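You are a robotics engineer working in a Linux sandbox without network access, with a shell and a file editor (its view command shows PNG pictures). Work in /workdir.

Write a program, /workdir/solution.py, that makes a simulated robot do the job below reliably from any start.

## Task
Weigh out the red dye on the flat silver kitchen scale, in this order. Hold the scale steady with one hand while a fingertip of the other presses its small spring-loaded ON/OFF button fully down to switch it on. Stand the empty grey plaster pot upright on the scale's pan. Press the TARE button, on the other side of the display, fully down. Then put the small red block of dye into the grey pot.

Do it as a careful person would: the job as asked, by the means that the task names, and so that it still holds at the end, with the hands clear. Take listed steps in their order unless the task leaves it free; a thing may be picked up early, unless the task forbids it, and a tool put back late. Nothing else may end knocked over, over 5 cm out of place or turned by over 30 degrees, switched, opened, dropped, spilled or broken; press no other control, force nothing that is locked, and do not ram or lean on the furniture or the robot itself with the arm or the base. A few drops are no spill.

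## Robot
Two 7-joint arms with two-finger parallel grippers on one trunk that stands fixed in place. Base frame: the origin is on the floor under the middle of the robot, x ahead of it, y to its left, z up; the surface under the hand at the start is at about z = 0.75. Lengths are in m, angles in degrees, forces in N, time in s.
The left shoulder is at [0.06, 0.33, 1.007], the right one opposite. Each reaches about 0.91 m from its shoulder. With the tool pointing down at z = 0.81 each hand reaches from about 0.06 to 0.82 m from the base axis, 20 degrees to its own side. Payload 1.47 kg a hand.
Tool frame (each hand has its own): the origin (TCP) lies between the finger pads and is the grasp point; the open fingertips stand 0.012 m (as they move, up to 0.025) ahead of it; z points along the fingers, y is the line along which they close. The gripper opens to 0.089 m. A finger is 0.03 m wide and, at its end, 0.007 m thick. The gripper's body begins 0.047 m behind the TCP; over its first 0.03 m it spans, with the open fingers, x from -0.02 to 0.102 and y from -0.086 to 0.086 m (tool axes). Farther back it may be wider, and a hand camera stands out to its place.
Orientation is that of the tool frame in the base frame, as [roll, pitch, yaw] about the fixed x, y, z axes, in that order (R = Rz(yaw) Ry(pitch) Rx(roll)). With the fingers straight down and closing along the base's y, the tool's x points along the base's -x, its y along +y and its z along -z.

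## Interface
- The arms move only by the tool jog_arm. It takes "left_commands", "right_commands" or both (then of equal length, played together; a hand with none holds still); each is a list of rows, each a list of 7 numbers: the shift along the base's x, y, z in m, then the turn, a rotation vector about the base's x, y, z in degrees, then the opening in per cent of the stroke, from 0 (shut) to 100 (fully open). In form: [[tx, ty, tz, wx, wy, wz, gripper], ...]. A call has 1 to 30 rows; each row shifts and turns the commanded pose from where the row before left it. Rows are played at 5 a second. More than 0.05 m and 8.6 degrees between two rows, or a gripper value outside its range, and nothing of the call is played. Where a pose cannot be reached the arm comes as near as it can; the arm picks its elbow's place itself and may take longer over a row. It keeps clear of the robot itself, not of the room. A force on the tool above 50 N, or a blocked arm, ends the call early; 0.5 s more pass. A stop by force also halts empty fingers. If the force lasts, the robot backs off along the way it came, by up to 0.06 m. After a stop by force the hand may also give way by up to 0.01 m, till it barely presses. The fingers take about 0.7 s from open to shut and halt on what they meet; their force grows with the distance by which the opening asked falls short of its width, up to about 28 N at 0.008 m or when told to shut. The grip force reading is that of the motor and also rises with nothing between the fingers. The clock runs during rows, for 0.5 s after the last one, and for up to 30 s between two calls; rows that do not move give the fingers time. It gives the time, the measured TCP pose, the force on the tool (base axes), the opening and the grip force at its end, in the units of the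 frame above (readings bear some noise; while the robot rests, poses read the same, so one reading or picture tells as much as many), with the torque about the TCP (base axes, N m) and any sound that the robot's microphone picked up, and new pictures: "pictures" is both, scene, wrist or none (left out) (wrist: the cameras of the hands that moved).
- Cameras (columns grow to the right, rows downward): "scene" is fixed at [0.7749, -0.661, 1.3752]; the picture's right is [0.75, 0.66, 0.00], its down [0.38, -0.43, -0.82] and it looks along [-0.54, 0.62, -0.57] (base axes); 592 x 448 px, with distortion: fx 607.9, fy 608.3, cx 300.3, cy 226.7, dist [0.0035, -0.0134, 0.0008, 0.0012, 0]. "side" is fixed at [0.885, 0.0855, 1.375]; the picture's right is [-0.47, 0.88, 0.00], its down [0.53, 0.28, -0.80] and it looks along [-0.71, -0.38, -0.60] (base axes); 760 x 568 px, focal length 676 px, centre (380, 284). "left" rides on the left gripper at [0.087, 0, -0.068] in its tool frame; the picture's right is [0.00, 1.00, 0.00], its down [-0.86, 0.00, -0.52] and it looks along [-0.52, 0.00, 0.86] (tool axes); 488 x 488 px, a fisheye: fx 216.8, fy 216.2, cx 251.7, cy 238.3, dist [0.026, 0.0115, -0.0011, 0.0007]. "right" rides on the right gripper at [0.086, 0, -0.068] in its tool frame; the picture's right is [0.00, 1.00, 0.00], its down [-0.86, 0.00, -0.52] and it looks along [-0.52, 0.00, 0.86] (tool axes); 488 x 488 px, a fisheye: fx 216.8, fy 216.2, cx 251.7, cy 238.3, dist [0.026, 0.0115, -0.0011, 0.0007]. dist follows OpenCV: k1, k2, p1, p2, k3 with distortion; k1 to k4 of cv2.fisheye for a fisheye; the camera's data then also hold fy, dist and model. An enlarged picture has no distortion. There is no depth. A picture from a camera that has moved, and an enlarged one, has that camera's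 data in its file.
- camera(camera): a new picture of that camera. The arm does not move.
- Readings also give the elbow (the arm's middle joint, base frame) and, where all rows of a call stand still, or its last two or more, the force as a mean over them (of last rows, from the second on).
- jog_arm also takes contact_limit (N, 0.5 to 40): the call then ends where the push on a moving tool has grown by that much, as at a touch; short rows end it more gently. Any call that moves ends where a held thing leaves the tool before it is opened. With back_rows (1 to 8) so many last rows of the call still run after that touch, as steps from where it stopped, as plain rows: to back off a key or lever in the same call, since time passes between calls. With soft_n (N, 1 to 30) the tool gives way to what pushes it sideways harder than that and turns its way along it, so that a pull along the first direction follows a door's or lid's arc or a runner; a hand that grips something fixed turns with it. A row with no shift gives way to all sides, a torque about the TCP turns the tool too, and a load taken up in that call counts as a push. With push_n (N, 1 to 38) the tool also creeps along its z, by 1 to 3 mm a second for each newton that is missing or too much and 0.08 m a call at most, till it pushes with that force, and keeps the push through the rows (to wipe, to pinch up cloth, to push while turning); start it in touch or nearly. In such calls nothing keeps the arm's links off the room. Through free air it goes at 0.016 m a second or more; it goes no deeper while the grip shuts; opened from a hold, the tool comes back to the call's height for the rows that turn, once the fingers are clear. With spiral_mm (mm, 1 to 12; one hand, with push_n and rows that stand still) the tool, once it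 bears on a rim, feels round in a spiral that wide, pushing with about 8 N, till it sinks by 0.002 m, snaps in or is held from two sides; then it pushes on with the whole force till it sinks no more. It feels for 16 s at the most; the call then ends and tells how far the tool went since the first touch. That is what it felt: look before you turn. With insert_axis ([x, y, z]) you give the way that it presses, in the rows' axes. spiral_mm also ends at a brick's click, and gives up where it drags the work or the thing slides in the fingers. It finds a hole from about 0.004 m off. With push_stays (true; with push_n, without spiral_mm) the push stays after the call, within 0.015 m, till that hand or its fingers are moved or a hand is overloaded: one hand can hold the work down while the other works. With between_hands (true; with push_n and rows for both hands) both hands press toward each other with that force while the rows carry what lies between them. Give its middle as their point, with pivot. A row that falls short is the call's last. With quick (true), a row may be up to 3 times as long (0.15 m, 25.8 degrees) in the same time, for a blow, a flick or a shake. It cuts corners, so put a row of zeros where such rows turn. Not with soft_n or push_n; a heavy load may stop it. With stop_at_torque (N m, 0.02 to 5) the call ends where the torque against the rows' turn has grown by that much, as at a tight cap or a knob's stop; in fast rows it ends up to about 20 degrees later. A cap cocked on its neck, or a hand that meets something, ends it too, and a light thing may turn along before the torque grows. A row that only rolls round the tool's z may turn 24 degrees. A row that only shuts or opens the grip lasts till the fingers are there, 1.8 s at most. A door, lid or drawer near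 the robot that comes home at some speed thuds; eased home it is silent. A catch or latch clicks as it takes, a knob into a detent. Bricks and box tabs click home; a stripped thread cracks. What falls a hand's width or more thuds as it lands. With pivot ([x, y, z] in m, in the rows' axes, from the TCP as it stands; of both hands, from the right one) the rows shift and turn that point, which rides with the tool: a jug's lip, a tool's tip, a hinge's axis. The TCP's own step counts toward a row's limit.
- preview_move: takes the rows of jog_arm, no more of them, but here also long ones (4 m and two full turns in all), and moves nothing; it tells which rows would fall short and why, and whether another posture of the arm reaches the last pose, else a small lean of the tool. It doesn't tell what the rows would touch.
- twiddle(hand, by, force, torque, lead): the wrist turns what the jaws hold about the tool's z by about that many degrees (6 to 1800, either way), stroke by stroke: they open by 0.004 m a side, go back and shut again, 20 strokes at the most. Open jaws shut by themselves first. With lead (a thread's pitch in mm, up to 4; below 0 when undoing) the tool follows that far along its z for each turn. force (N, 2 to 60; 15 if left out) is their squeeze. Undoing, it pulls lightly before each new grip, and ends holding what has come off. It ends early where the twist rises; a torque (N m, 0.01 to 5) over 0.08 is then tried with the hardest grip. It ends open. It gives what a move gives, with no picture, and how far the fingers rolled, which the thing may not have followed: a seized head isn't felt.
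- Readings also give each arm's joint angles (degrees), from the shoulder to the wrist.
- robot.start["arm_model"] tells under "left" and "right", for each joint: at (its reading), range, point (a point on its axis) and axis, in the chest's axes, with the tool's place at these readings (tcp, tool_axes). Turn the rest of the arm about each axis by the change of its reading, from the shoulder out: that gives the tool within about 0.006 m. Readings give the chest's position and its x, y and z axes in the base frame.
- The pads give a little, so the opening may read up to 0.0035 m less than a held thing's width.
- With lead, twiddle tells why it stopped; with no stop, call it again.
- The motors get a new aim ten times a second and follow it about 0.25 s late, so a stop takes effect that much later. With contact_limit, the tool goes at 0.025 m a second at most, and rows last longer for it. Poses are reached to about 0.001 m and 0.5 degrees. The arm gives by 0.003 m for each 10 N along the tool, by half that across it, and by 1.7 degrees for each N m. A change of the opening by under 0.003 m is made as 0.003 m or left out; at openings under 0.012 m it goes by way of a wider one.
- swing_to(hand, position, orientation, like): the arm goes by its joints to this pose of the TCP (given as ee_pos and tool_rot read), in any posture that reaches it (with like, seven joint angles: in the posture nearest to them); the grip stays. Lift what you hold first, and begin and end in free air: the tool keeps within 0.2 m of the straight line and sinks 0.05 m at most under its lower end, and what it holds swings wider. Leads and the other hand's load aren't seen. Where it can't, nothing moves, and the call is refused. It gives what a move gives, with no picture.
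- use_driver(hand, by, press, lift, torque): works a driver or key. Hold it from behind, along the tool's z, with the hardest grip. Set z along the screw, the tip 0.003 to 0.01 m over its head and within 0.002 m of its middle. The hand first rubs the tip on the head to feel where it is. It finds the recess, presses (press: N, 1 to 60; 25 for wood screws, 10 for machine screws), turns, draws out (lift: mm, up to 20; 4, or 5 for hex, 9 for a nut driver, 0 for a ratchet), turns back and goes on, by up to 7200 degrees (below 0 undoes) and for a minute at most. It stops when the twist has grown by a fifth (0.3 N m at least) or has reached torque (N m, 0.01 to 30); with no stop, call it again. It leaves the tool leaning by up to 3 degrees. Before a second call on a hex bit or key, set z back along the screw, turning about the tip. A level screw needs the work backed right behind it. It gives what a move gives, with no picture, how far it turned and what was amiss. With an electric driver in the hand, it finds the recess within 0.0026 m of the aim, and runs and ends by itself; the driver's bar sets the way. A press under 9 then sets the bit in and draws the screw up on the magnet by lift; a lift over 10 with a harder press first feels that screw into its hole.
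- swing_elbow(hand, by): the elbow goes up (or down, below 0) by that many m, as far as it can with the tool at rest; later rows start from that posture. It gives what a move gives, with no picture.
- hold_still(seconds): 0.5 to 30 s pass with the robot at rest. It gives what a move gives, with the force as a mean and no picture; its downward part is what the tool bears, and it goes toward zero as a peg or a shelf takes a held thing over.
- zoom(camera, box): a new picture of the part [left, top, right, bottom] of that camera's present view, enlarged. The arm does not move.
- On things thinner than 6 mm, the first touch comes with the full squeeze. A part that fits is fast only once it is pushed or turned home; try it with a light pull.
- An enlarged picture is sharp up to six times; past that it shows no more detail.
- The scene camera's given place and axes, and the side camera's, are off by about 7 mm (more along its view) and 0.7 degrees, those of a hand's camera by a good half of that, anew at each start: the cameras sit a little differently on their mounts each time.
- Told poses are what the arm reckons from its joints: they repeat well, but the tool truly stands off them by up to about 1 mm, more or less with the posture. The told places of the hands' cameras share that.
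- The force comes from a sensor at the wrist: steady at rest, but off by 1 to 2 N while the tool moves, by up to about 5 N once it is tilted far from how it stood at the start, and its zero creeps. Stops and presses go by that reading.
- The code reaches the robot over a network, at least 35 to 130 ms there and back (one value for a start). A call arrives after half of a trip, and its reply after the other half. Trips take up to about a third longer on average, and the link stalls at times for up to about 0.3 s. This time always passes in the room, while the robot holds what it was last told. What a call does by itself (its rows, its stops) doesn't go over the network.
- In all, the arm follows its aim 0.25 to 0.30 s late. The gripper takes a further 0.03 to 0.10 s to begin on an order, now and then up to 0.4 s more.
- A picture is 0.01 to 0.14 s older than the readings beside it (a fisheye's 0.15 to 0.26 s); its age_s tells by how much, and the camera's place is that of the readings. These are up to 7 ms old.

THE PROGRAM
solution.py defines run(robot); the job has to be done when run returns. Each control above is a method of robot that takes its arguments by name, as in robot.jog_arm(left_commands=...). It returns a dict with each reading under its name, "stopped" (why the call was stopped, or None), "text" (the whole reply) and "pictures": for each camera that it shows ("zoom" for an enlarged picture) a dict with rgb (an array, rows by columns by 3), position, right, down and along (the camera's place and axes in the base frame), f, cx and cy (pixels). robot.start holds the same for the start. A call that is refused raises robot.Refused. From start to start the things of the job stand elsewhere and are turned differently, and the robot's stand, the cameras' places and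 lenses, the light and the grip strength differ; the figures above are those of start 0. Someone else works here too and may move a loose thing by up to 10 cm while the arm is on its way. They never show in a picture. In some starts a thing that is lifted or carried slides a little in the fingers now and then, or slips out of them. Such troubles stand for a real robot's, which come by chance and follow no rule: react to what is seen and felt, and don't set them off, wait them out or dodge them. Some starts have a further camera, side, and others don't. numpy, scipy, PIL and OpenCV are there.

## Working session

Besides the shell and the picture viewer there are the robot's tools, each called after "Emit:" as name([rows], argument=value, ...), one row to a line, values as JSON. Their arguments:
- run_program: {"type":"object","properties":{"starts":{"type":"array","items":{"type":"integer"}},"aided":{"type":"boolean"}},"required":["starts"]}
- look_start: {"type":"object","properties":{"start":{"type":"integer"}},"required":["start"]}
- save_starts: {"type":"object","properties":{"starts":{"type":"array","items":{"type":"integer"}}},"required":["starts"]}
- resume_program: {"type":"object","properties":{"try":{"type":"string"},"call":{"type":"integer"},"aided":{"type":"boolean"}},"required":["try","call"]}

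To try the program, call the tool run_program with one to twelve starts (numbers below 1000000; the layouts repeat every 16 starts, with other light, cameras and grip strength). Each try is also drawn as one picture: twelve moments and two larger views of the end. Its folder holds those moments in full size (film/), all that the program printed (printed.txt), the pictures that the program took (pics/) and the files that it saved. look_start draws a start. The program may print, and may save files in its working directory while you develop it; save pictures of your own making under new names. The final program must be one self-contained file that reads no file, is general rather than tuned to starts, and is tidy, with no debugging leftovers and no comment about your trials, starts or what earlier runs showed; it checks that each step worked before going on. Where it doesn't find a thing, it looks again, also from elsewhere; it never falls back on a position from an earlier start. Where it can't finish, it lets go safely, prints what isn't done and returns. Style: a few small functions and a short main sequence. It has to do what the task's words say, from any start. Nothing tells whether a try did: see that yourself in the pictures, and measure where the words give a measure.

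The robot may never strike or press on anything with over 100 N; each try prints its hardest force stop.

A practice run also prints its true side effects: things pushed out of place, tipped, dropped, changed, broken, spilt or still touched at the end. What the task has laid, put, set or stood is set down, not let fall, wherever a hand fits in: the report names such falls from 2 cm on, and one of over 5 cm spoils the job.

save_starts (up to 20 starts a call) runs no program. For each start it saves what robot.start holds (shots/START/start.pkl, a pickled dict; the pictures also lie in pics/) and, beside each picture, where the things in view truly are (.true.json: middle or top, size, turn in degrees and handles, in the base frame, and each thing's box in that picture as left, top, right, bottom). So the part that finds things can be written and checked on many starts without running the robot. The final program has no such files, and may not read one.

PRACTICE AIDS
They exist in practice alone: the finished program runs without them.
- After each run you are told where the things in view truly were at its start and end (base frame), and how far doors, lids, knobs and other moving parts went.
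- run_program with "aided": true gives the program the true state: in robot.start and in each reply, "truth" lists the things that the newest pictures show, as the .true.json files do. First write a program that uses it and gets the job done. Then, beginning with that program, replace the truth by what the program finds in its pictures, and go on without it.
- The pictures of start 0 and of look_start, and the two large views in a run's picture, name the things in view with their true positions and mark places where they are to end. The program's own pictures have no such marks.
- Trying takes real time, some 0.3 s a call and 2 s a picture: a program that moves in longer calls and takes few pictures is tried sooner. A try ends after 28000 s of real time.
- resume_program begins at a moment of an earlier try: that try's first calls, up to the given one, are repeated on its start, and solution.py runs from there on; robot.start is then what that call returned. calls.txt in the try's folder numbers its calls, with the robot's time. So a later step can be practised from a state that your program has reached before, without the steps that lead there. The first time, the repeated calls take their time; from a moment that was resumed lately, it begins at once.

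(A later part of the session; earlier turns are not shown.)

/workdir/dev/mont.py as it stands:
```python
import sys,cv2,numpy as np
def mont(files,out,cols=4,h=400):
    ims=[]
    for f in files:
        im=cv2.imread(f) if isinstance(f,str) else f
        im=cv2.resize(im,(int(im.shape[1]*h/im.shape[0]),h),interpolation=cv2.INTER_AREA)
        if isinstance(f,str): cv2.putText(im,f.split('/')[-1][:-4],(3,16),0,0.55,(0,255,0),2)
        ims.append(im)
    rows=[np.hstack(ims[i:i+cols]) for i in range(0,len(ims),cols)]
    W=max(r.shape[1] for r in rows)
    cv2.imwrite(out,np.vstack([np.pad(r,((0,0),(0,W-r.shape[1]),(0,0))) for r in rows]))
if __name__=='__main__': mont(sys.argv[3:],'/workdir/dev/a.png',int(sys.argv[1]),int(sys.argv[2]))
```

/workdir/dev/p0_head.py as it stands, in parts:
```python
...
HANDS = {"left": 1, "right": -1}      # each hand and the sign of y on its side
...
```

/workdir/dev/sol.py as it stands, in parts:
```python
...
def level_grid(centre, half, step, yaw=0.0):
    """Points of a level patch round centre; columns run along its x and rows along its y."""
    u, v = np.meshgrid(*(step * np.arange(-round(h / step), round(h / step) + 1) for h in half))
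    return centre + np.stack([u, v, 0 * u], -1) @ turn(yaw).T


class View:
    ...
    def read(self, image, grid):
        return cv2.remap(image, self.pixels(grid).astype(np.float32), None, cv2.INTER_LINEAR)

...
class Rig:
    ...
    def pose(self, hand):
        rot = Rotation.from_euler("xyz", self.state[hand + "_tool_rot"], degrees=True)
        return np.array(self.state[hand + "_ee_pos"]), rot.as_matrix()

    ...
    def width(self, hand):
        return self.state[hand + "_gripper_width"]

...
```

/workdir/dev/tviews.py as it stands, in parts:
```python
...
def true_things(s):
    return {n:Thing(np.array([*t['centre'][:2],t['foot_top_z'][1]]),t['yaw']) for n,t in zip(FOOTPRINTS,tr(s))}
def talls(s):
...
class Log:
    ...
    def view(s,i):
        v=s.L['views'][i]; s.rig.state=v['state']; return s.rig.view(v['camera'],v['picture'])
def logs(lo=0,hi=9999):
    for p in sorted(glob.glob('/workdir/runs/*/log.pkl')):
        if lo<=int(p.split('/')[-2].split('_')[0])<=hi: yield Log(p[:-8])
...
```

Emit:
run_program(starts=[30,18,21,24,25,32,35,47], aided=true)

```text
start 30: the program ran to its end; ended at 161 s after 82 calls; force stops 0; side effects: none; picture: runs/012_start30/film.png
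truly, at the start (base frame, m): kitchen scale middle [0.319, 0.048, 0.759], turned 66.0 degrees; scale power button middle [0.368, -0.027, 0.769], slid to -0.0 (shut 0.0, open 0.001); candle pot middle [0.427, -0.183, 0.777], turned 63.0 degrees; scale pan top [0.308, 0.053, 0.768], turned 66.0 degrees; tare button middle [0.407, 0.063, 0.769], slid to -0.0 (shut 0.0, open 0.001); block of candle dye middle [0.298, -0.395, 0.758], turned 155.0 degrees; cork middle [0.389, 0.219, 0.965], turned -36.0 degrees; cork middle [0.451, 0.214, 0.966], turned -35.0 degrees; cork middle [0.384, 0.297, 0.963], turned -1.0 degrees; oil bottle middle [0.389, 0.219, 0.856], turned -36.0 degrees; oil bottle middle [0.451, 0.214, 0.857], turned -35.0 degrees; cork middle [0.47, 0.334, 0.968], turned -15.0 degrees; cork middle [0.383, 0.374, 0.964], turned -16.0 degrees; note spike middle [0.509, 0.102, 0.865], turned -28.0 degrees; oil bottle middle [0.384, 0.297, 0.855], turned -1.0 degrees; confetti paper cup middle [0.468, -0.448, 0.784], turned -39.0 degrees
truly, at the end (base frame, m): kitchen scale middle [0.319, 0.048, 0.759], turned 66.0 degrees; scale power button middle [0.367, -0.027, 0.769], slid to -0.0 (shut 0.0, open 0.001); candle pot middle [0.308, 0.054, 0.795], turned 68.0 degrees; scale pan top [0.308, 0.053, 0.768], turned 66.0 degrees; tare button middle [0.407, 0.063, 0.769], slid to -0.0 (shut 0.0, open 0.001); block of candle dye middle [0.31, 0.053, 0.784], turned 155.0 degrees; cork middle [0.39, 0.512, 0.963], turned -52.0 degrees; cork middle [0.383, 0.374, 0.964], turned -16.0 degrees; cork middle [0.47, 0.334, 0.968], turned -15.0 degrees; cork middle [0.384, 0.297, 0.963], turned -1.0 degrees; cork middle [0.389, 0.219, 0.965], turned -36.0 degrees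; cork middle [0.451, 0.214, 0.966], turned -35.0 degrees; oil bottle middle [0.39, 0.512, 0.855], turned -52.0 degrees; oil bottle middle [0.383, 0.374, 0.856], turned -16.0 degrees; oil bottle middle [0.47, 0.334, 0.858], turned -15.0 degrees; oil bottle middle [0.384, 0.297, 0.855], turned -1.0 degrees
truly, parts that move: scale power button slides from 0 (shut) to 1 (open) mm: -0 at the start, -0 to 0.7 on the way, -0 at the end; tare button slides from 0 (shut) to 1 (open) mm: -0 at the start, -0 to 0.7 on the way, -0 at the end; pliers handle turns from 0 (shut) to 7 (open) degrees: -0 at the start, -0 to -0 on the way, -0 at the end

start 18: the program ran to its end; ended at 180 s after 82 calls; force stops 0; side effects: none; picture: runs/012_start18/film.png
truly, at the start (base frame, m): kitchen scale middle [0.594, 0.186, 0.759], turned -77.0 degrees; scale power button middle [0.51, 0.217, 0.769], slid to -0.0 (shut 0.0, open 0.001); candle pot middle [0.645, -0.102, 0.777], turned 150.0 degrees; scale pan top [0.606, 0.189, 0.768], turned -77.0 degrees; tare button middle [0.532, 0.121, 0.769], slid to -0.0 (shut 0.0, open 0.001); block of candle dye middle [0.537, -0.244, 0.758], turned 166.0 degrees; cork middle [0.689, 0.369, 0.965], turned -36.0 degrees
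truly, at the end (base frame, m): kitchen scale middle [0.594, 0.186, 0.759], turned -77.0 degrees; scale power button middle [0.511, 0.217, 0.769], slid to -0.0 (shut 0.0, open 0.001); candle pot middle [0.606, 0.184, 0.795], turned 125.0 degrees; scale pan top [0.606, 0.189, 0.768], turned -77.0 degrees; tare button middle [0.532, 0.121, 0.769], slid to -0.0 (shut 0.0, open 0.001); block of candle dye middle [0.608, 0.182, 0.784], turned 166.0 degrees; cork middle [0.684, 0.447, 0.963], turned -1.0 degrees; cork middle [0.683, 0.524, 0.964], turned -16.0 degrees; cork middle [0.689, 0.369, 0.965], turned -36.0 degrees; cork middle [0.751, 0.364, 0.966], turned -35.0 degrees; cork middle [0.69, 0.662, 0.963], turned -52.0 degrees; cork middle [0.77, 0.484, 0.968], turned -15.0 degrees; oil bottle middle [0.684, 0.447, 0.855], turned -1.0 degrees; oil bottle middle [0.683, 0.524, 0.856], turned -16.0 degrees; oil bottle middle [0.689, 0.369, 0.856], turned -36.0 degrees; leaflet middle [0.651, -0.387, 0.75], its own corners [[0.572, -0.489, 0.75], [0.72, -0.496, 0.75], [0.73, -0.286, 0.75], [0.582, -0.279, 0.751]], 100% lying open
truly, parts that move: scale power button slides from 0 (shut) to 1 (open) mm: -0 at the start, -0 to 0.7 on the way, -0 at the end; tare button slides from 0 (shut) to 1 (open) mm: -0 at the start, -0 to 0.7 on the way, -0 at the end; pliers handle turns from 0 (shut) to 7 (open) degrees: -0 at the start, -0 to -0 on the way, -0 at the end

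start 21: the program ran to its end; ended at 167 s after 88 calls; force stops 0; side effects: none; picture: runs/012_start21/film.png
truly, at the start (base frame, m): kitchen scale middle [0.387, 0.063, 0.759], turned -172.0 degrees; scale power button middle [0.426, 0.144, 0.769], slid to -0.0 (shut 0.0, open 0.001); candle pot middle [0.334, -0.262, 0.777], turned -66.0 degrees; scale pan top [0.389, 0.051, 0.768], turned -172.0 degrees; tare button middle [0.329, 0.131, 0.769], slid to -0.0 (shut 0.0, open 0.001); block of candle dye middle [0.282, -0.095, 0.758], turned 61.0 degrees; cork middle [0.389, 0.269, 0.965], turned -36.0 degrees; cork middle [0.451, 0.264, 0.966], turned -35.0 degrees; cork middle [0.384, 0.347, 0.963], turned -1.0 degrees; oil bottle middle [0.389, 0.269, 0.856], turned -36.0 degrees; oil bottle middle [0.451, 0.264, 0.857], turned -35.0 degrees; cork middle [0.47, 0.384, 0.968], turned -15.0 degrees; red-taped note spike middle [0.573, -0.204, 0.866], turned -37.0 degrees; cork middle [0.383, 0.424, 0.964], turned -16.0 degrees; note spike middle [0.509, 0.152, 0.865], turned -28.0 degrees; oil bottle middle [0.384, 0.347, 0.855], turned -1.0 degrees
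truly, at the end (base frame, m): kitchen scale middle [0.387, 0.063, 0.759], turned -172.0 degrees; scale power button middle [0.426, 0.144, 0.769], slid to -0.0 (shut 0.0, open 0.001); candle pot middle [0.392, 0.052, 0.795], turned -40.0 degrees; scale pan top [0.389, 0.051, 0.768], turned -172.0 degrees; tare button middle [0.329, 0.131, 0.769], slid to -0.0 (shut 0.0, open 0.001); block of candle dye middle [0.399, 0.057, 0.784], turned 61.0 degrees; cork middle [0.383, 0.424, 0.964], turned -16.0 degrees; cork middle [0.47, 0.384, 0.968], turned -15.0 degrees; cork middle [0.384, 0.347, 0.963], turned -1.0 degrees; cork middle [0.39, 0.562, 0.963], turned -52.0 degrees; cork middle [0.389, 0.269, 0.965], turned -36.0 degrees; cork middle [0.451, 0.264, 0.966], turned -35.0 degrees; oil bottle middle [0.383, 0.424, 0.856], turned -16.0 degrees; oil bottle middle [0.47, 0.384, 0.858], turned -15.0 degrees; oil bottle middle [0.384, 0.347, 0.855], turned -1.0 degrees; oil bottle middle [0.39, 0.562, 0.855], turned -52.0 degrees
truly, parts that move: scale power button slides from 0 (shut) to 1 (open) mm: -0 at the start, -0 to 0.6 on the way, -0 at the end; tare button slides from 0 (shut) to 1 (open) mm: -0 at the start, -0 to 0.8 on the way, -0 at the end; pliers handle turns from 0 (shut) to 7 (open) degrees: -0 at the start, -0 to -0 on the way, -0 at the end

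start 24: the program ran to its end; ended at 158 s after 83 calls; force stops 0; side effects: none; picture: runs/012_start24/film.png
truly, at the start (base frame, m): kitchen scale middle [0.281, -0.018, 0.759], turned 101.0 degrees; scale power button middle [0.363, -0.052, 0.769], slid to -0.0 (shut 0.0, open 0.001); candle pot middle [0.275, -0.3, 0.777], turned -121.0 degrees; scale pan top [0.269, -0.02, 0.768], turned 101.0 degrees; tare button middle [0.345, 0.044, 0.769], slid to -0.0 (shut 0.0, open 0.001); block of candle dye middle [0.237, -0.171, 0.758], turned -19.0 degrees; cork middle [0.45, 0.214, 0.966], turned -35.0 degrees; cork middle [0.389, 0.219, 0.965], turned -36.0 degrees; note spike middle [0.509, 0.102, 0.865], turned -28.0 degrees; oil bottle middle [0.45, 0.214, 0.857], turned -35.0 degrees; note spike middle [0.661, 0.021, 0.865], turned -34.0 degrees; oil bottle middle [0.389, 0.219, 0.856], turned -36.0 degrees; folded note middle [0.641, -0.141, 0.757], turned -29.0 degrees; note spike middle [0.642, 0.109, 0.865], turned -32.0 degrees; red-taped note spike middle [0.573, -0.254, 0.866], turned -37.0 degrees; wax chunk middle [0.732, -0.073, 0.797], turned -38.0 degrees
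truly, at the end (base frame, m): kitchen scale middle [0.281, -0.018, 0.759], turned 101.0 degrees; scale power button middle [0.364, -0.052, 0.769], slid to -0.0 (shut 0.0, open 0.001); candle pot middle [0.269, -0.02, 0.795], turned -118.0 degrees; scale pan top [0.269, -0.02, 0.768], turned 101.0 degrees; tare button middle [0.345, 0.044, 0.769], slid to -0.0 (shut 0.0, open 0.001); block of candle dye middle [0.275, -0.025, 0.784], turned -19.0 degrees; cork middle [0.389, 0.512, 0.963], turned -52.0 degrees; cork middle [0.383, 0.374, 0.964], turned -16.0 degrees; cork middle [0.47, 0.334, 0.968], turned -15.0 degrees; cork middle [0.384, 0.297, 0.963], turned -1.0 degrees; cork middle [0.389, 0.219, 0.965], turned -36.0 degrees; cork middle [0.45, 0.214, 0.966], turned -35.0 degrees; oil bottle middle [0.389, 0.512, 0.855], turned -52.0 degrees; oil bottle middle [0.383, 0.374, 0.856], turned -16.0 degrees; oil bottle middle [0.47, 0.334, 0.858], turned -15.0 degrees; oil bottle middle [0.384, 0.297, 0.855], turned -1.0 degrees
truly, parts that move: scale power button slides from 0 (shut) to 1 (open) mm: -0 at the start, -0 to 0.7 on the way, -0 at the end; tare button slides from 0 (shut) to 1 (open) mm: -0 at the start, -0 to 0.8 on the way, -0 at the end; pliers handle turns from 0 (shut) to 7 (open) degrees: -0 at the start, -0 to -0 on the way, -0 at the end

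start 25: the program ran to its end; ended at 189 s after 92 calls; force stops 0; side effects: none; picture: runs/012_start25/film.png
truly, at the start (base frame, m): kitchen scale middle [0.387, 0.063, 0.759], turned -172.0 degrees; scale power button middle [0.426, 0.144, 0.769], slid to -0.0 (shut 0.0, open 0.001); candle pot middle [0.303, -0.303, 0.777], turned 13.0 degrees; scale pan top [0.389, 0.051, 0.768], turned -172.0 degrees; tare button middle [0.329, 0.131, 0.769], slid to -0.0 (shut 0.0, open 0.001); block of candle dye middle [0.423, -0.11, 0.758], turned 89.0 degrees; cork middle [0.451, 0.264, 0.966], turned -35.0 degrees; cork middle [0.389, 0.269, 0.965], turned -36.0 degrees; cork middle [0.384, 0.347, 0.963], turned -1.0 degrees; oil bottle middle [0.451, 0.264, 0.857], turned -35.0 degrees; oil bottle middle [0.389, 0.269, 0.856], turned -36.0 degrees; cork middle [0.47, 0.384, 0.968], turned -15.0 degrees; note spike middle [0.509, 0.152, 0.865], turned -28.0 degrees; oil bottle middle [0.384, 0.347, 0.855], turned -1.0 degrees; cork middle [0.383, 0.424, 0.964], turned -16.0 degrees; oil bottle middle [0.47, 0.384, 0.858], turned -15.0 degrees
truly, at the end (base frame, m): kitchen scale middle [0.387, 0.063, 0.759], turned -172.0 degrees; scale power button middle [0.426, 0.144, 0.769], slid to -0.0 (shut 0.0, open 0.001); candle pot middle [0.389, 0.054, 0.795], turned 21.0 degrees; scale pan top [0.389, 0.051, 0.768], turned -172.0 degrees; tare button middle [0.329, 0.131, 0.769], slid to -0.0 (shut 0.0, open 0.001); block of candle dye middle [0.391, 0.053, 0.784], turned 88.0 degrees; cork middle [0.383, 0.424, 0.964], turned -16.0 degrees; cork middle [0.47, 0.384, 0.968], turned -15.0 degrees; cork middle [0.384, 0.347, 0.963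], turned -1.0 degrees; cork middle [0.39, 0.562, 0.963], turned -52.0 degrees; cork middle [0.389, 0.269, 0.965], turned -36.0 degrees; cork middle [0.451, 0.264, 0.966], turned -35.0 degrees; oil bottle middle [0.383, 0.424, 0.856], turned -16.0 degrees; oil bottle middle [0.47, 0.384, 0.858], turned -15.0 degrees; oil bottle middle [0.384, 0.347, 0.855], turned -1.0 degrees; oil bottle middle [0.39, 0.562, 0.855], turned -52.0 degrees
truly, parts that move: scale power button slides from 0 (shut) to 1 (open) mm: -0 at the start, -0 to 0.6 on the way, -0 at the end; tare button slides from 0 (shut) to 1 (open) mm: -0 at the start, -0 to 0.8 on the way, -0 at the end; pliers handle turns from 0 (shut) to 7 (open) degrees: -0 at the start, -0 to -0 on the way, -0 at the end
STEP stand the pot on the pan False

start 32: the program ran to its end; ended at 160 s after 82 calls; force stops 0; side effects: none; picture: runs/012_start32/film.png
truly, at the start (base frame, m): kitchen scale middle [0.424, -0.103, 0.759], turned -178.0 degrees; scale power button middle [0.471, -0.027, 0.769], slid to -0.0 (shut 0.0, open 0.001); candle pot middle [0.262, -0.328, 0.777], turned 54.0 degrees; scale pan top [0.424, -0.115, 0.768], turned -178.0 degrees; tare button middle [0.373, -0.03, 0.769], slid to -0.0 (shut 0.0, open 0.001); block of candle dye middle [0.28, -0.082, 0.758], turned -111.0 degrees; cork middle [0.45, 0.214, 0.966], turned -35.0 degrees; cork middle [0.389, 0.219, 0.965], turned -36.0 degrees; oil bottle middle [0.45, 0.214, 0.857], turned -35.0 degrees; note spike middle [0.509, 0.102, 0.865], turned -28.0 degrees; oil bottle middle [0.389, 0.219, 0.856], turned -36.0 degrees; cork middle [0.384, 0.297, 0.963], turned -1.0 degrees; confetti paper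 cup middle [0.468, -0.448, 0.784], turned -39.0 degrees; cork middle [0.47, 0.334, 0.968], turned -15.0 degrees; note spike middle [0.661, 0.021, 0.865], turned -34.0 degrees; note spike middle [0.642, 0.109, 0.865], turned -32.0 degrees
truly, at the end (base frame, m): kitchen scale middle [0.424, -0.103, 0.759], turned -178.0 degrees; scale power button middle [0.471, -0.027, 0.769], slid to -0.0 (shut 0.0, open 0.001); candle pot middle [0.429, -0.117, 0.795], turned 48.0 degrees; scale pan top [0.424, -0.115, 0.768], turned -178.0 degrees; tare button middle [0.373, -0.03, 0.769], slid to -0.0 (shut 0.0, open 0.001); block of candle dye middle [0.43, -0.116, 0.784], turned -110.0 degrees; cork middle [0.383, 0.374, 0.964], turned -16.0 degrees; cork middle [0.47, 0.334, 0.968], turned -15.0 degrees; cork middle [0.384, 0.297, 0.963], turned -1.0 degrees; cork middle [0.389, 0.219, 0.965], turned -36.0 degrees; cork middle [0.45, 0.214, 0.966], turned -35.0 degrees; oil bottle middle [0.389, 0.512, 0.855], turned -52.0 degrees; oil bottle middle [0.383, 0.374, 0.856], turned -16.0 degrees; oil bottle middle [0.47, 0.334, 0.858], turned -15.0 degrees; oil bottle middle [0.384, 0.297, 0.855], turned -1.0 degrees; confetti paper cup middle [0.468, -0.448, 0.784], turned -39.0 degrees
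truly, parts that move: scale power button slides from 0 (shut) to 1 (open) mm: -0 at the start, -0 to 0.6 on the way, -0 at the end; tare button slides from 0 (shut) to 1 (open) mm: -0 at the start, -0 to 0.8 on the way, -0 at the end

start 35: the program ran to its end; ended at 177 s after 88 calls; force stops 0; side effects: none; picture: runs/012_start35/film.png
truly, at the start (base frame, m): kitchen scale middle [0.327, 0.091, 0.759], turned 173.0 degrees; scale power button middle [0.384, 0.159, 0.769], slid to -0.0 (shut 0.0, open 0.001); candle pot middle [0.453, -0.12, 0.777], turned -93.0 degrees; scale pan top [0.326, 0.079, 0.768], turned 173.0 degrees; tare button middle [0.287, 0.171, 0.769], slid to -0.0 (shut 0.0, open 0.001); block of candle dye middle [0.213, -0.093, 0.758], turned 103.0 degrees; cork middle [0.389, 0.269, 0.965], turned -36.0 degrees; cork middle [0.451, 0.264, 0.966], turned -35.0 degrees; cork middle [0.384, 0.347, 0.963], turned -1.0 degrees; cork middle [0.47, 0.384, 0.968], turned -15.0 degrees; cork middle [0.383, 0.424, 0.964], turned -16.0 degrees; oil bottle middle [0.389, 0.269, 0.856], turned -36.0 degrees; oil bottle middle [0.451, 0.264, 0.857], turned -35.0 degrees; oil bottle middle [0.384, 0.347, 0.855], turned -1.0 degrees; oil bottle middle [0.47, 0.384, 0.858], turned -15.0 degrees; oil bottle middle [0.383, 0.424, 0.856], turned -16.0 degrees
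truly, at the end (base frame, m): kitchen scale middle [0.327, 0.091, 0.759], turned 173.0 degrees; scale power button middle [0.384, 0.159, 0.769], slid to -0.0 (shut 0.0, open 0.001); candle pot middle [0.325, 0.08, 0.795], turned -95.0 degrees; scale pan top [0.326, 0.079, 0.768], turned 173.0 degrees; tare button middle [0.287, 0.171, 0.769], slid to -0.0 (shut 0.0, open 0.001); block of candle dye middle [0.328, 0.078, 0.784], turned 104.0 degrees; cork middle [0.47, 0.384, 0.968], turned -15.0 degrees; cork middle [0.384, 0.347, 0.963], turned -1.0 degrees; cork middle [0.389, 0.269, 0.965], turned -36.0 degrees; cork middle [0.451, 0.264, 0.966], turned -35.0 degrees; oil bottle middle [0.383, 0.424, 0.856], turned -16.0 degrees; oil bottle middle [0.47, 0.384, 0.858], turned -15.0 degrees; oil bottle middle [0.384, 0.347, 0.855], turned -1.0 degrees; oil bottle middle [0.389, 0.269, 0.856], turned -36.0 degrees; oil bottle middle [0.451, 0.264, 0.857], turned -35.0 degrees; confetti paper cup middle [0.468, -0.398, 0.784], turned -39.0 degrees
truly, parts that move: scale power button slides from 0 (shut) to 1 (open) mm: -0 at the start, -0 to 0.6 on the way, -0 at the end; tare button slides from 0 (shut) to 1 (open) mm: -0 at the start, -0 to 0.8 on the way, -0 at the end; pliers handle turns from 0 (shut) to 7 (open) degrees: -0 at the start, -0 to -0 on the way, -0 at the end
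STEP put the dye into the pot False

start 47: the program ran to its end; ended at 168 s after 82 calls; force stops 0; side effects: none; picture: runs/012_start47/film.png
truly, at the start (base frame, m): kitchen scale middle [0.303, 0.154, 0.759], turned -76.0 degrees; scale power button middle [0.219, 0.183, 0.769], slid to -0.0 (shut 0.0, open 0.001); candle pot middle [0.396, -0.115, 0.777], turned 121.0 degrees; scale pan top [0.315, 0.157, 0.768], turned -76.0 degrees; tare button middle [0.243, 0.088, 0.769], slid to -0.0 (shut 0.0, open 0.001); block of candle dye middle [0.304, -0.237, 0.758], turned 59.0 degrees; cork middle [0.45, 0.314, 0.966], turned -35.0 degrees; cork middle [0.389, 0.319, 0.965], turned -36.0 degrees; cork middle [0.384, 0.397, 0.963], turned -1.0 degrees; cork middle [0.47, 0.434, 0.968], turned -15.0 degrees; oil bottle middle [0.45, 0.314, 0.857], turned -35.0 degrees; oil bottle middle [0.389, 0.319, 0.856], turned -36.0 degrees; cork middle [0.383, 0.474, 0.964], turned -16.0 degrees; note spike middle [0.509, 0.202, 0.865], turned -28.0 degrees; oil bottle middle [0.384, 0.397, 0.855], turned -1.0 degrees; oil bottle middle [0.47, 0.434, 0.858], turned -15.0 degrees
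truly, at the end (base frame, m): kitchen scale middle [0.303, 0.154, 0.759], turned -76.0 degrees; scale power button middle [0.219, 0.183, 0.769], slid to -0.0 (shut 0.0, open 0.001); candle pot middle [0.318, 0.155, 0.795], turned 118.0 degrees; scale pan top [0.315, 0.157, 0.768], turned -76.0 degrees; tare button middle [0.243, 0.088, 0.769], slid to -0.0 (shut 0.0, open 0.001); block of candle dye middle [0.329, 0.158, 0.784], turned 34.0 degrees; cork middle [0.47, 0.434, 0.968], turned -15.0 degrees; cork middle [0.383, 0.474, 0.964], turned -16.0 degrees; cork middle [0.384, 0.397, 0.963], turned -1.0 degrees; cork middle [0.389, 0.319, 0.965], turned -36.0 degrees; cork middle [0.45, 0.314, 0.966], turned -35.0 degrees; oil bottle middle [0.47, 0.434, 0.858], turned -15.0 degrees; oil bottle middle [0.383, 0.474, 0.856], turned -16.0 degrees; oil bottle middle [0.384, 0.397, 0.855], turned -1.0 degrees; oil bottle middle [0.389, 0.319, 0.856], turned -36.0 degrees; oil bottle middle [0.45, 0.314, 0.857], turned -35.0 degrees
truly, parts that move: scale power button slides from 0 (shut) to 1 (open) mm: -0 at the start, -0 to 0.7 on the way, -0 at the end; tare button slides from 0 (shut) to 1 (open) mm: -0 at the start, -0 to 0.8 on the way, -0 at the end; pliers handle turns from 0 (shut) to 7 (open) degrees: -0 at the start, -0 to -0 on the way, -0 at the end
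```

```bash
cd /workdir/runs; f(){ grep -v -E "swing|come_above|withdraw" | sed -E 's/ \[-?[0-9]+(, -?[0-9]+){6}\]//' | cut -c1-150; }; sed -n '/PLAN pick pot/,/STEP/p' 012_start25/log.txt | f | head -16; echo; sed -n '/PLAN pick block/,/STEP/p' 012_start35/log.txt | f | head -9; echo;  sed -n '/PLAN pick block/,/STEP/p' 012_start47/log.txt | f; grep -h hold_down 012*/log.txt | f | cut -c1-100; grep -h DISPLAY 012_start21/log.txt
```

```text
PLAN pick pot right cost 0.03 lean 0 tcp [ 0.3469 -0.293   0.797 ] q (1.8s)
FOUND pot [18] [ 0.305 -0.306  0.804] 0 score 0.97 err [ 2. -3.  0.] yaw 0 (0.1s)
    92.6 glide<pick_up<transfer r [0.3442, -0.2991, 0.8471] F [0.0, 0.1, 0.0] w 0.0361    
    95.5 glide<feel<pick_up r [0.3458, -0.299, 0.7965] F [0.1, 0.1, 0.2] w 0.0361    
THERE pot 19 False 0.10
FOUND pot [20] [ 0.379 -0.308  0.804] 0 score 1.03 err [ 2. -2.  0.] yaw 0 (0.1s)
STEP stand the pot on the pan False
PLAN pick pot right cost 0.02 lean 0 tcp [ 0.405 -0.277  0.797] q (2.0s)
FOUND pot [21] [ 0.381 -0.307  0.804] 0 score 0.94 err [ 4. -1.  0.] yaw 0 (0.1s)
    105.9 glide<pick_up<transfer r [0.4065, -0.2762, 0.848] F [0.0, 0.1, 0.1] w 0.0361    
    108.8 glide<feel<pick_up r [0.407, -0.276, 0.7969] F [0.1, 0.2, 0.0] w 0.0361    
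THERE pot 22 True 0.49
    110.5 grip<pick_up<transfer r [0.4067, -0.2761, 0.7966] F [-0.1, -0.2, 0.1] w 0.0115    
    112.6 glide<carry_over<transfer r [0.4065, -0.2765, 0.8432] F [0.1, 0.1, -2.7] w 0.0115    
    116.9 glide<carry_over<transfer r [0.414, 0.082, 0.8412] F [0.3, 0.0, -2.7] w 0.0115    
FOUND scale [23] [0.387  0.0645 0.768 ] 186 score 0.48 err [0.  1.5 0. ] yaw -2 (0.4s)

PLAN pick block right cost 0.03 lean 0 tcp [ 0.2147 -0.0786  0.7785] q (0.5s)
FOUND block [26] [ 0.2134 -0.0936  0.766 ] 104 score 0.91 err [ 0.4 -0.6  0. ] yaw 1 (0.6s)
STEP put the dye into the pot False
PLAN pick block left cost 0.03 lean 0 tcp [ 0.2134 -0.0936  0.7785] q (0.6s)
FOUND block [27] [ 0.2127 -0.0922  0.766 ] 104 score 0.91 err [-0.3  0.8  0. ] yaw 1 (0.7s)
    150.2 glide<pick_up<transfer l [0.2126, -0.0919, 0.8283] F [0.1, 0.0, 0.2] w 0.0525    
    152.8 glide<feel<pick_up l [0.2131, -0.0914, 0.7778] F [0.3, -0.2, -0.3] w 0.0525    
THERE block 28 True 1.00
    154.3 grip<pick_up<transfer l [0.2133, -0.0915, 0.778] F [0.3, -0.2, -0.1] w 0.028    

PLAN pick block right cost 0.26 lean 8 tcp [ 0.3035 -0.241   0.7801] q (0.6s)
FOUND block [26] [ 0.303  -0.2359  0.766 ] 60 score 0.92 err [-1.   1.1  0. ] yaw 1 (0.7s)
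    140.6 glide<pick_up<transfer r [0.3049, -0.2326, 0.8296] F [0.0, -0.1, 0.0] w 0.052    
    143.2 glide<feel<pick_up r [0.305, -0.2328, 0.7798] F [-0.2, 0.1, 0.5] w 0.052    
THERE block 27 True 0.95
    144.7 grip<pick_up<transfer r [0.3049, -0.2328, 0.7799] F [-0.2, 0.1, 0.5] w 0.028    
    146.5 glide<carry_over<transfer r [0.3053, -0.2332, 0.8234] F [0.0, -0.3, -0.1] w 0.028    
    151.7 glide<carry_over<transfer r [0.3178, 0.1558, 0.8769] F [0.0, -0.2, 0.0] w 0.028    
FOUND pot [28] [0.3269 0.1605 0.822 ] 0 score 0.69 err [10.9  3.5  0. ] yaw 0 (0.1s)
    152.7 glide<carry_over<transfer r [0.3263, 0.1602, 0.8769] F [0.1, -0.4, 0.1] w 0.028    
    157.1 glide<feel<lower r [0.3263, 0.1606, 0.8224] F [0.1, -0.3, 0.3] w 0.028    
    161.1 glide<feel<lower r [0.3263, 0.1602, 0.8089] F [0.0, -0.1, 0.6] w 0.028  STOP row 17 (right hand): the force on the tool changed by as much a
    162.3 grip<let_go<transfer r [0.3261, 0.1602, 0.8088] F [-0.8, -0.2, 0.1] w 0.036    
    163.8 glide<rise<let_go r [0.3269, 0.16, 0.8591] F [0.3, -0.2, -0.1] w 0.036    
FOUND pot [29] [0.3189 0.1585 0.822 ] 0 score 1.25 err [0.9 3.5 0. ] yaw 0 (0.1s)
RED 30 0.000864
STEP put the dye into the pot True
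    54.2 hold_down<switch_on<g l [0.6883, 0.2077, 0.788] F [-1.2, -0.2, 7.4] w 0.0   otherF [-0.4, 0
    55.1 hold_down<switch_on<g r [0.4603, -0.0321, 0.7886] F [-2.5, -2.3, 6.8] w 0.0   otherF [-0.1,
    52.1 hold_down<switch_on<g l [0.1713, 0.0221, 0.7895] F [-1.5, 1.9, 5.5] w 0.0   otherF [0.0, 0.
    58.7 hold_down<switch_on<g r [0.4652, -0.0217, 0.7885] F [-2.8, -2.5, 8.1] w 0.0   otherF [-0.1,
    53.1 hold_down<switch_on<g l [0.226, 0.091, 0.7889] F [-1.6, 1.8, 6.2] w 0.0   otherF [-0.1, 0.0
    53.4 hold_down<switch_on<g r [0.4354, -0.2059, 0.788] F [-2.8, -0.8, 7.1] w 0.0   otherF [0.3, 0
    56.0 hold_down<switch_on<g r [0.3821, -0.0144, 0.7883] F [-2.5, -2.3, 7.1] w 0.0   otherF [0.2, 
    58.6 hold_down<switch_on<g r [0.4178, 0.1113, 0.7875] F [0.1, -2.3, 6.8] w 0.0   otherF [0.1, 0.
DISPLAY 17 right 0.024 fit 0.92
DISPLAY 29 left 0.0236 fit 0.91
```

```bash
cd /workdir/dev; cat > t12.py <<'E'
from tviews import *
from mont import mont
import sys
ims=[]
for L in logs(int(sys.argv[1]),int(sys.argv[2])):
    for name,idx,a,top,yaw,score in L.L['locate']:
        v=L.L['views'][idx[0]]; h=v['camera']
        if name=='pot' and len(idx)==1 and 0.025<v['state'][h+'_gripper_width']<0.03 and v['state'][h+'_ee_pos'][2]<0.9:
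            t=v['truth']['candle pot']; c=np.array([*t['centre'][:2],t['foot_top_z'][1]]); V=L.view(idx[0])
            im=V.read(V.camera['rgb'],level_grid(c,(0.065,0.065),0.0006))[:,:,::-1].copy(); e=(top-c)[:2]
            for r in (0.046,0.037): cv2.circle(im,tuple((108+e/0.0006).round().astype(int).tolist()),int(r/0.0006),(0,255,0),1)
            cv2.putText(im,'%d %.0f %.2f'%(L.start,1000*np.linalg.norm(e),score),(2,12),0,0.5,(0,255,0),1); ims.append((np.linalg.norm(e),im))
ims.sort(key=lambda x:-x[0])
mont([i for _,i in ims[:12]],'a.png',6,217)
E
python3 t12.py 7 12
```

```text
(no output)
```

View /workdir/dev/a.png

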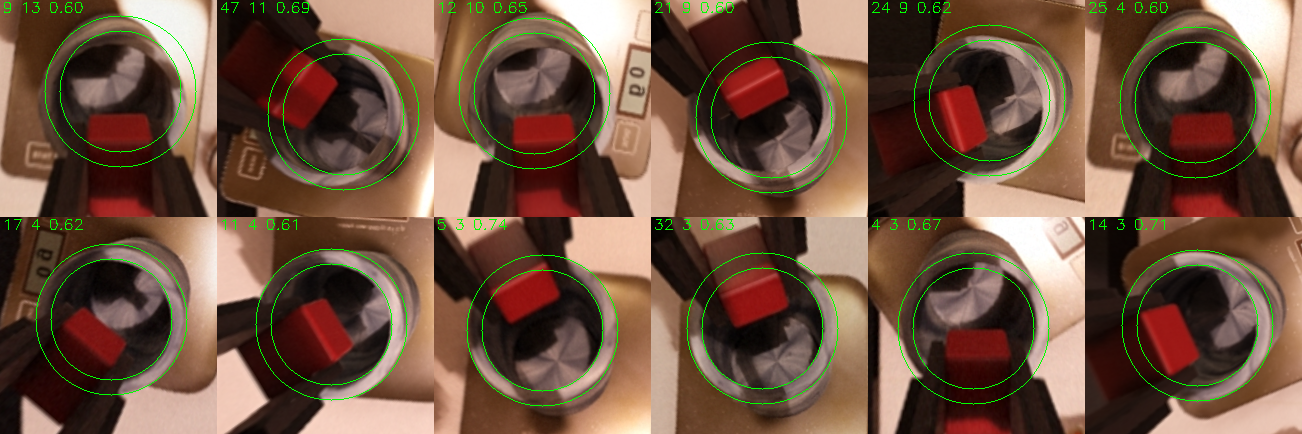

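```bash
cd /workdir/dev; cat > t13.py <<'E'
from tviews import *
import sys
for L in logs(int(sys.argv[1]),int(sys.argv[2])):
    vs=L.L['views']; out=[]
    for i,v in enumerate(vs):
        h=v['camera']; s=v['state']
        if h not in HANDS or s[h+'_ee_pos'][2]>0.9: continue
        w=s[h+'_gripper_width']; n='candle pot' if 0.005<w<0.016 else 'block of candle dye' if 0.025<w<0.03 else None
        if not n or vs[i-1]['camera']!=h: continue
        def rel(v):
            L.rig.state=v['state']; p,R=L.rig.pose(h); return (v['truth'][n]['centre']-p)@R
        d=1000*(rel(v)-rel(vs[i-1])); out.append('%s dx %.0f dz %.0f tilt %d'%(n[:5],d[0],d[2],v['truth'][n]['tilt']))
    print(L.name,*out,sep=' | ')
E
python3 t13.py 9 12; cut -c1-200 ../runs/003_start0/calls.txt | tail -22
```

```text
009_start1
009_start2 | candl dx -1 dz 1 tilt 1 | block dx -0 dz 1 tilt 15
009_start3
009_start5 | candl dx 0 dz -1 tilt 0 | block dx 0 dz 0 tilt 15
009_start6
009_start7 | candl dx 2 dz -1 tilt 1 | block dx -1 dz 0 tilt 0
009_start8 | candl dx 2 dz -1 tilt 1 | block dx 0 dz 0 tilt 0
009_start9 | candl dx 3 dz 0 tilt 0 | block dx 0 dz 0 tilt 1
011_start10 | candl dx 3 dz 6 tilt 1 | block dx -1 dz 0 tilt 0
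011_start11 | candl dx 2 dz -0 tilt 0 | block dx -0 dz 1 tilt 0
011_start12 | candl dx -0 dz 1 tilt 0 | block dx -0 dz 0 tilt 0
011_start13 | candl dx 4 dz 0 tilt 0 | block dx -1 dz 0 tilt 0
011_start14 | candl dx 1 dz 0 tilt 0 | block dx 0 dz 1 tilt 8
011_start15 | candl dx 2 dz 2 tilt 1 | block dx 1 dz 3 tilt 8
011_start17 | candl dx 3 dz -0 tilt 1 | block dx 0 dz -1 tilt 0
011_start19 | candl dx 3 dz 0 tilt 0 | block dx -1 dz 1 tilt 0
011_start22 | candl dx 2 dz 2 tilt 1 | block dx -0 dz 2 tilt 2
012_start18 | candl dx -1 dz -0 tilt 4 | block dx -1 dz 1 tilt 15
012_start21 | candl dx 2 dz 6 tilt 1 | block dx -0 dz 0 tilt 0
012_start24 | candl dx 4 dz -1 tilt 1 | block dx 0 dz 1 tilt 1
012_start25 | candl dx 3 dz -1 tilt 0 | block dx -0 dz 0 tilt 0
012_start30 | candl dx 3 dz 3 tilt 1 | block dx 0 dz -0 tilt 8
012_start32 | candl dx 4 dz 1 tilt 1 | block dx -0 dz 0 tilt 15
012_start35 | candl dx 2 dz 1 tilt 0 | block dx -1 dz 1 tilt 0
012_start47 | candl dx 2 dz 4 tilt 1 | block dx -1 dz -0 tilt 7
14 18.6 s jog_arm
15 19.9 s jog_arm
16 21.2 s jog_arm
17 22.5 s jog_arm
18 23.8 s jog_arm
19 25.0 s jog_arm
20 26.3 s jog_arm
21 26.4 s zoom
22 27.4 s jog_arm
23 27.6 s zoom
24 29.6 s jog_arm
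25 30.9 s jog_arm
26 32.7 s jog_arm
27 35.6 s jog_arm
28 35.8 s camera
29 37.4 s jog_arm
30 37.5 s camera
31 39.9 s jog_arm
32 41.9 s jog_arm
33 42.0 s camera
34 42.2 s zoom
35 44.0 s jog_arm
```

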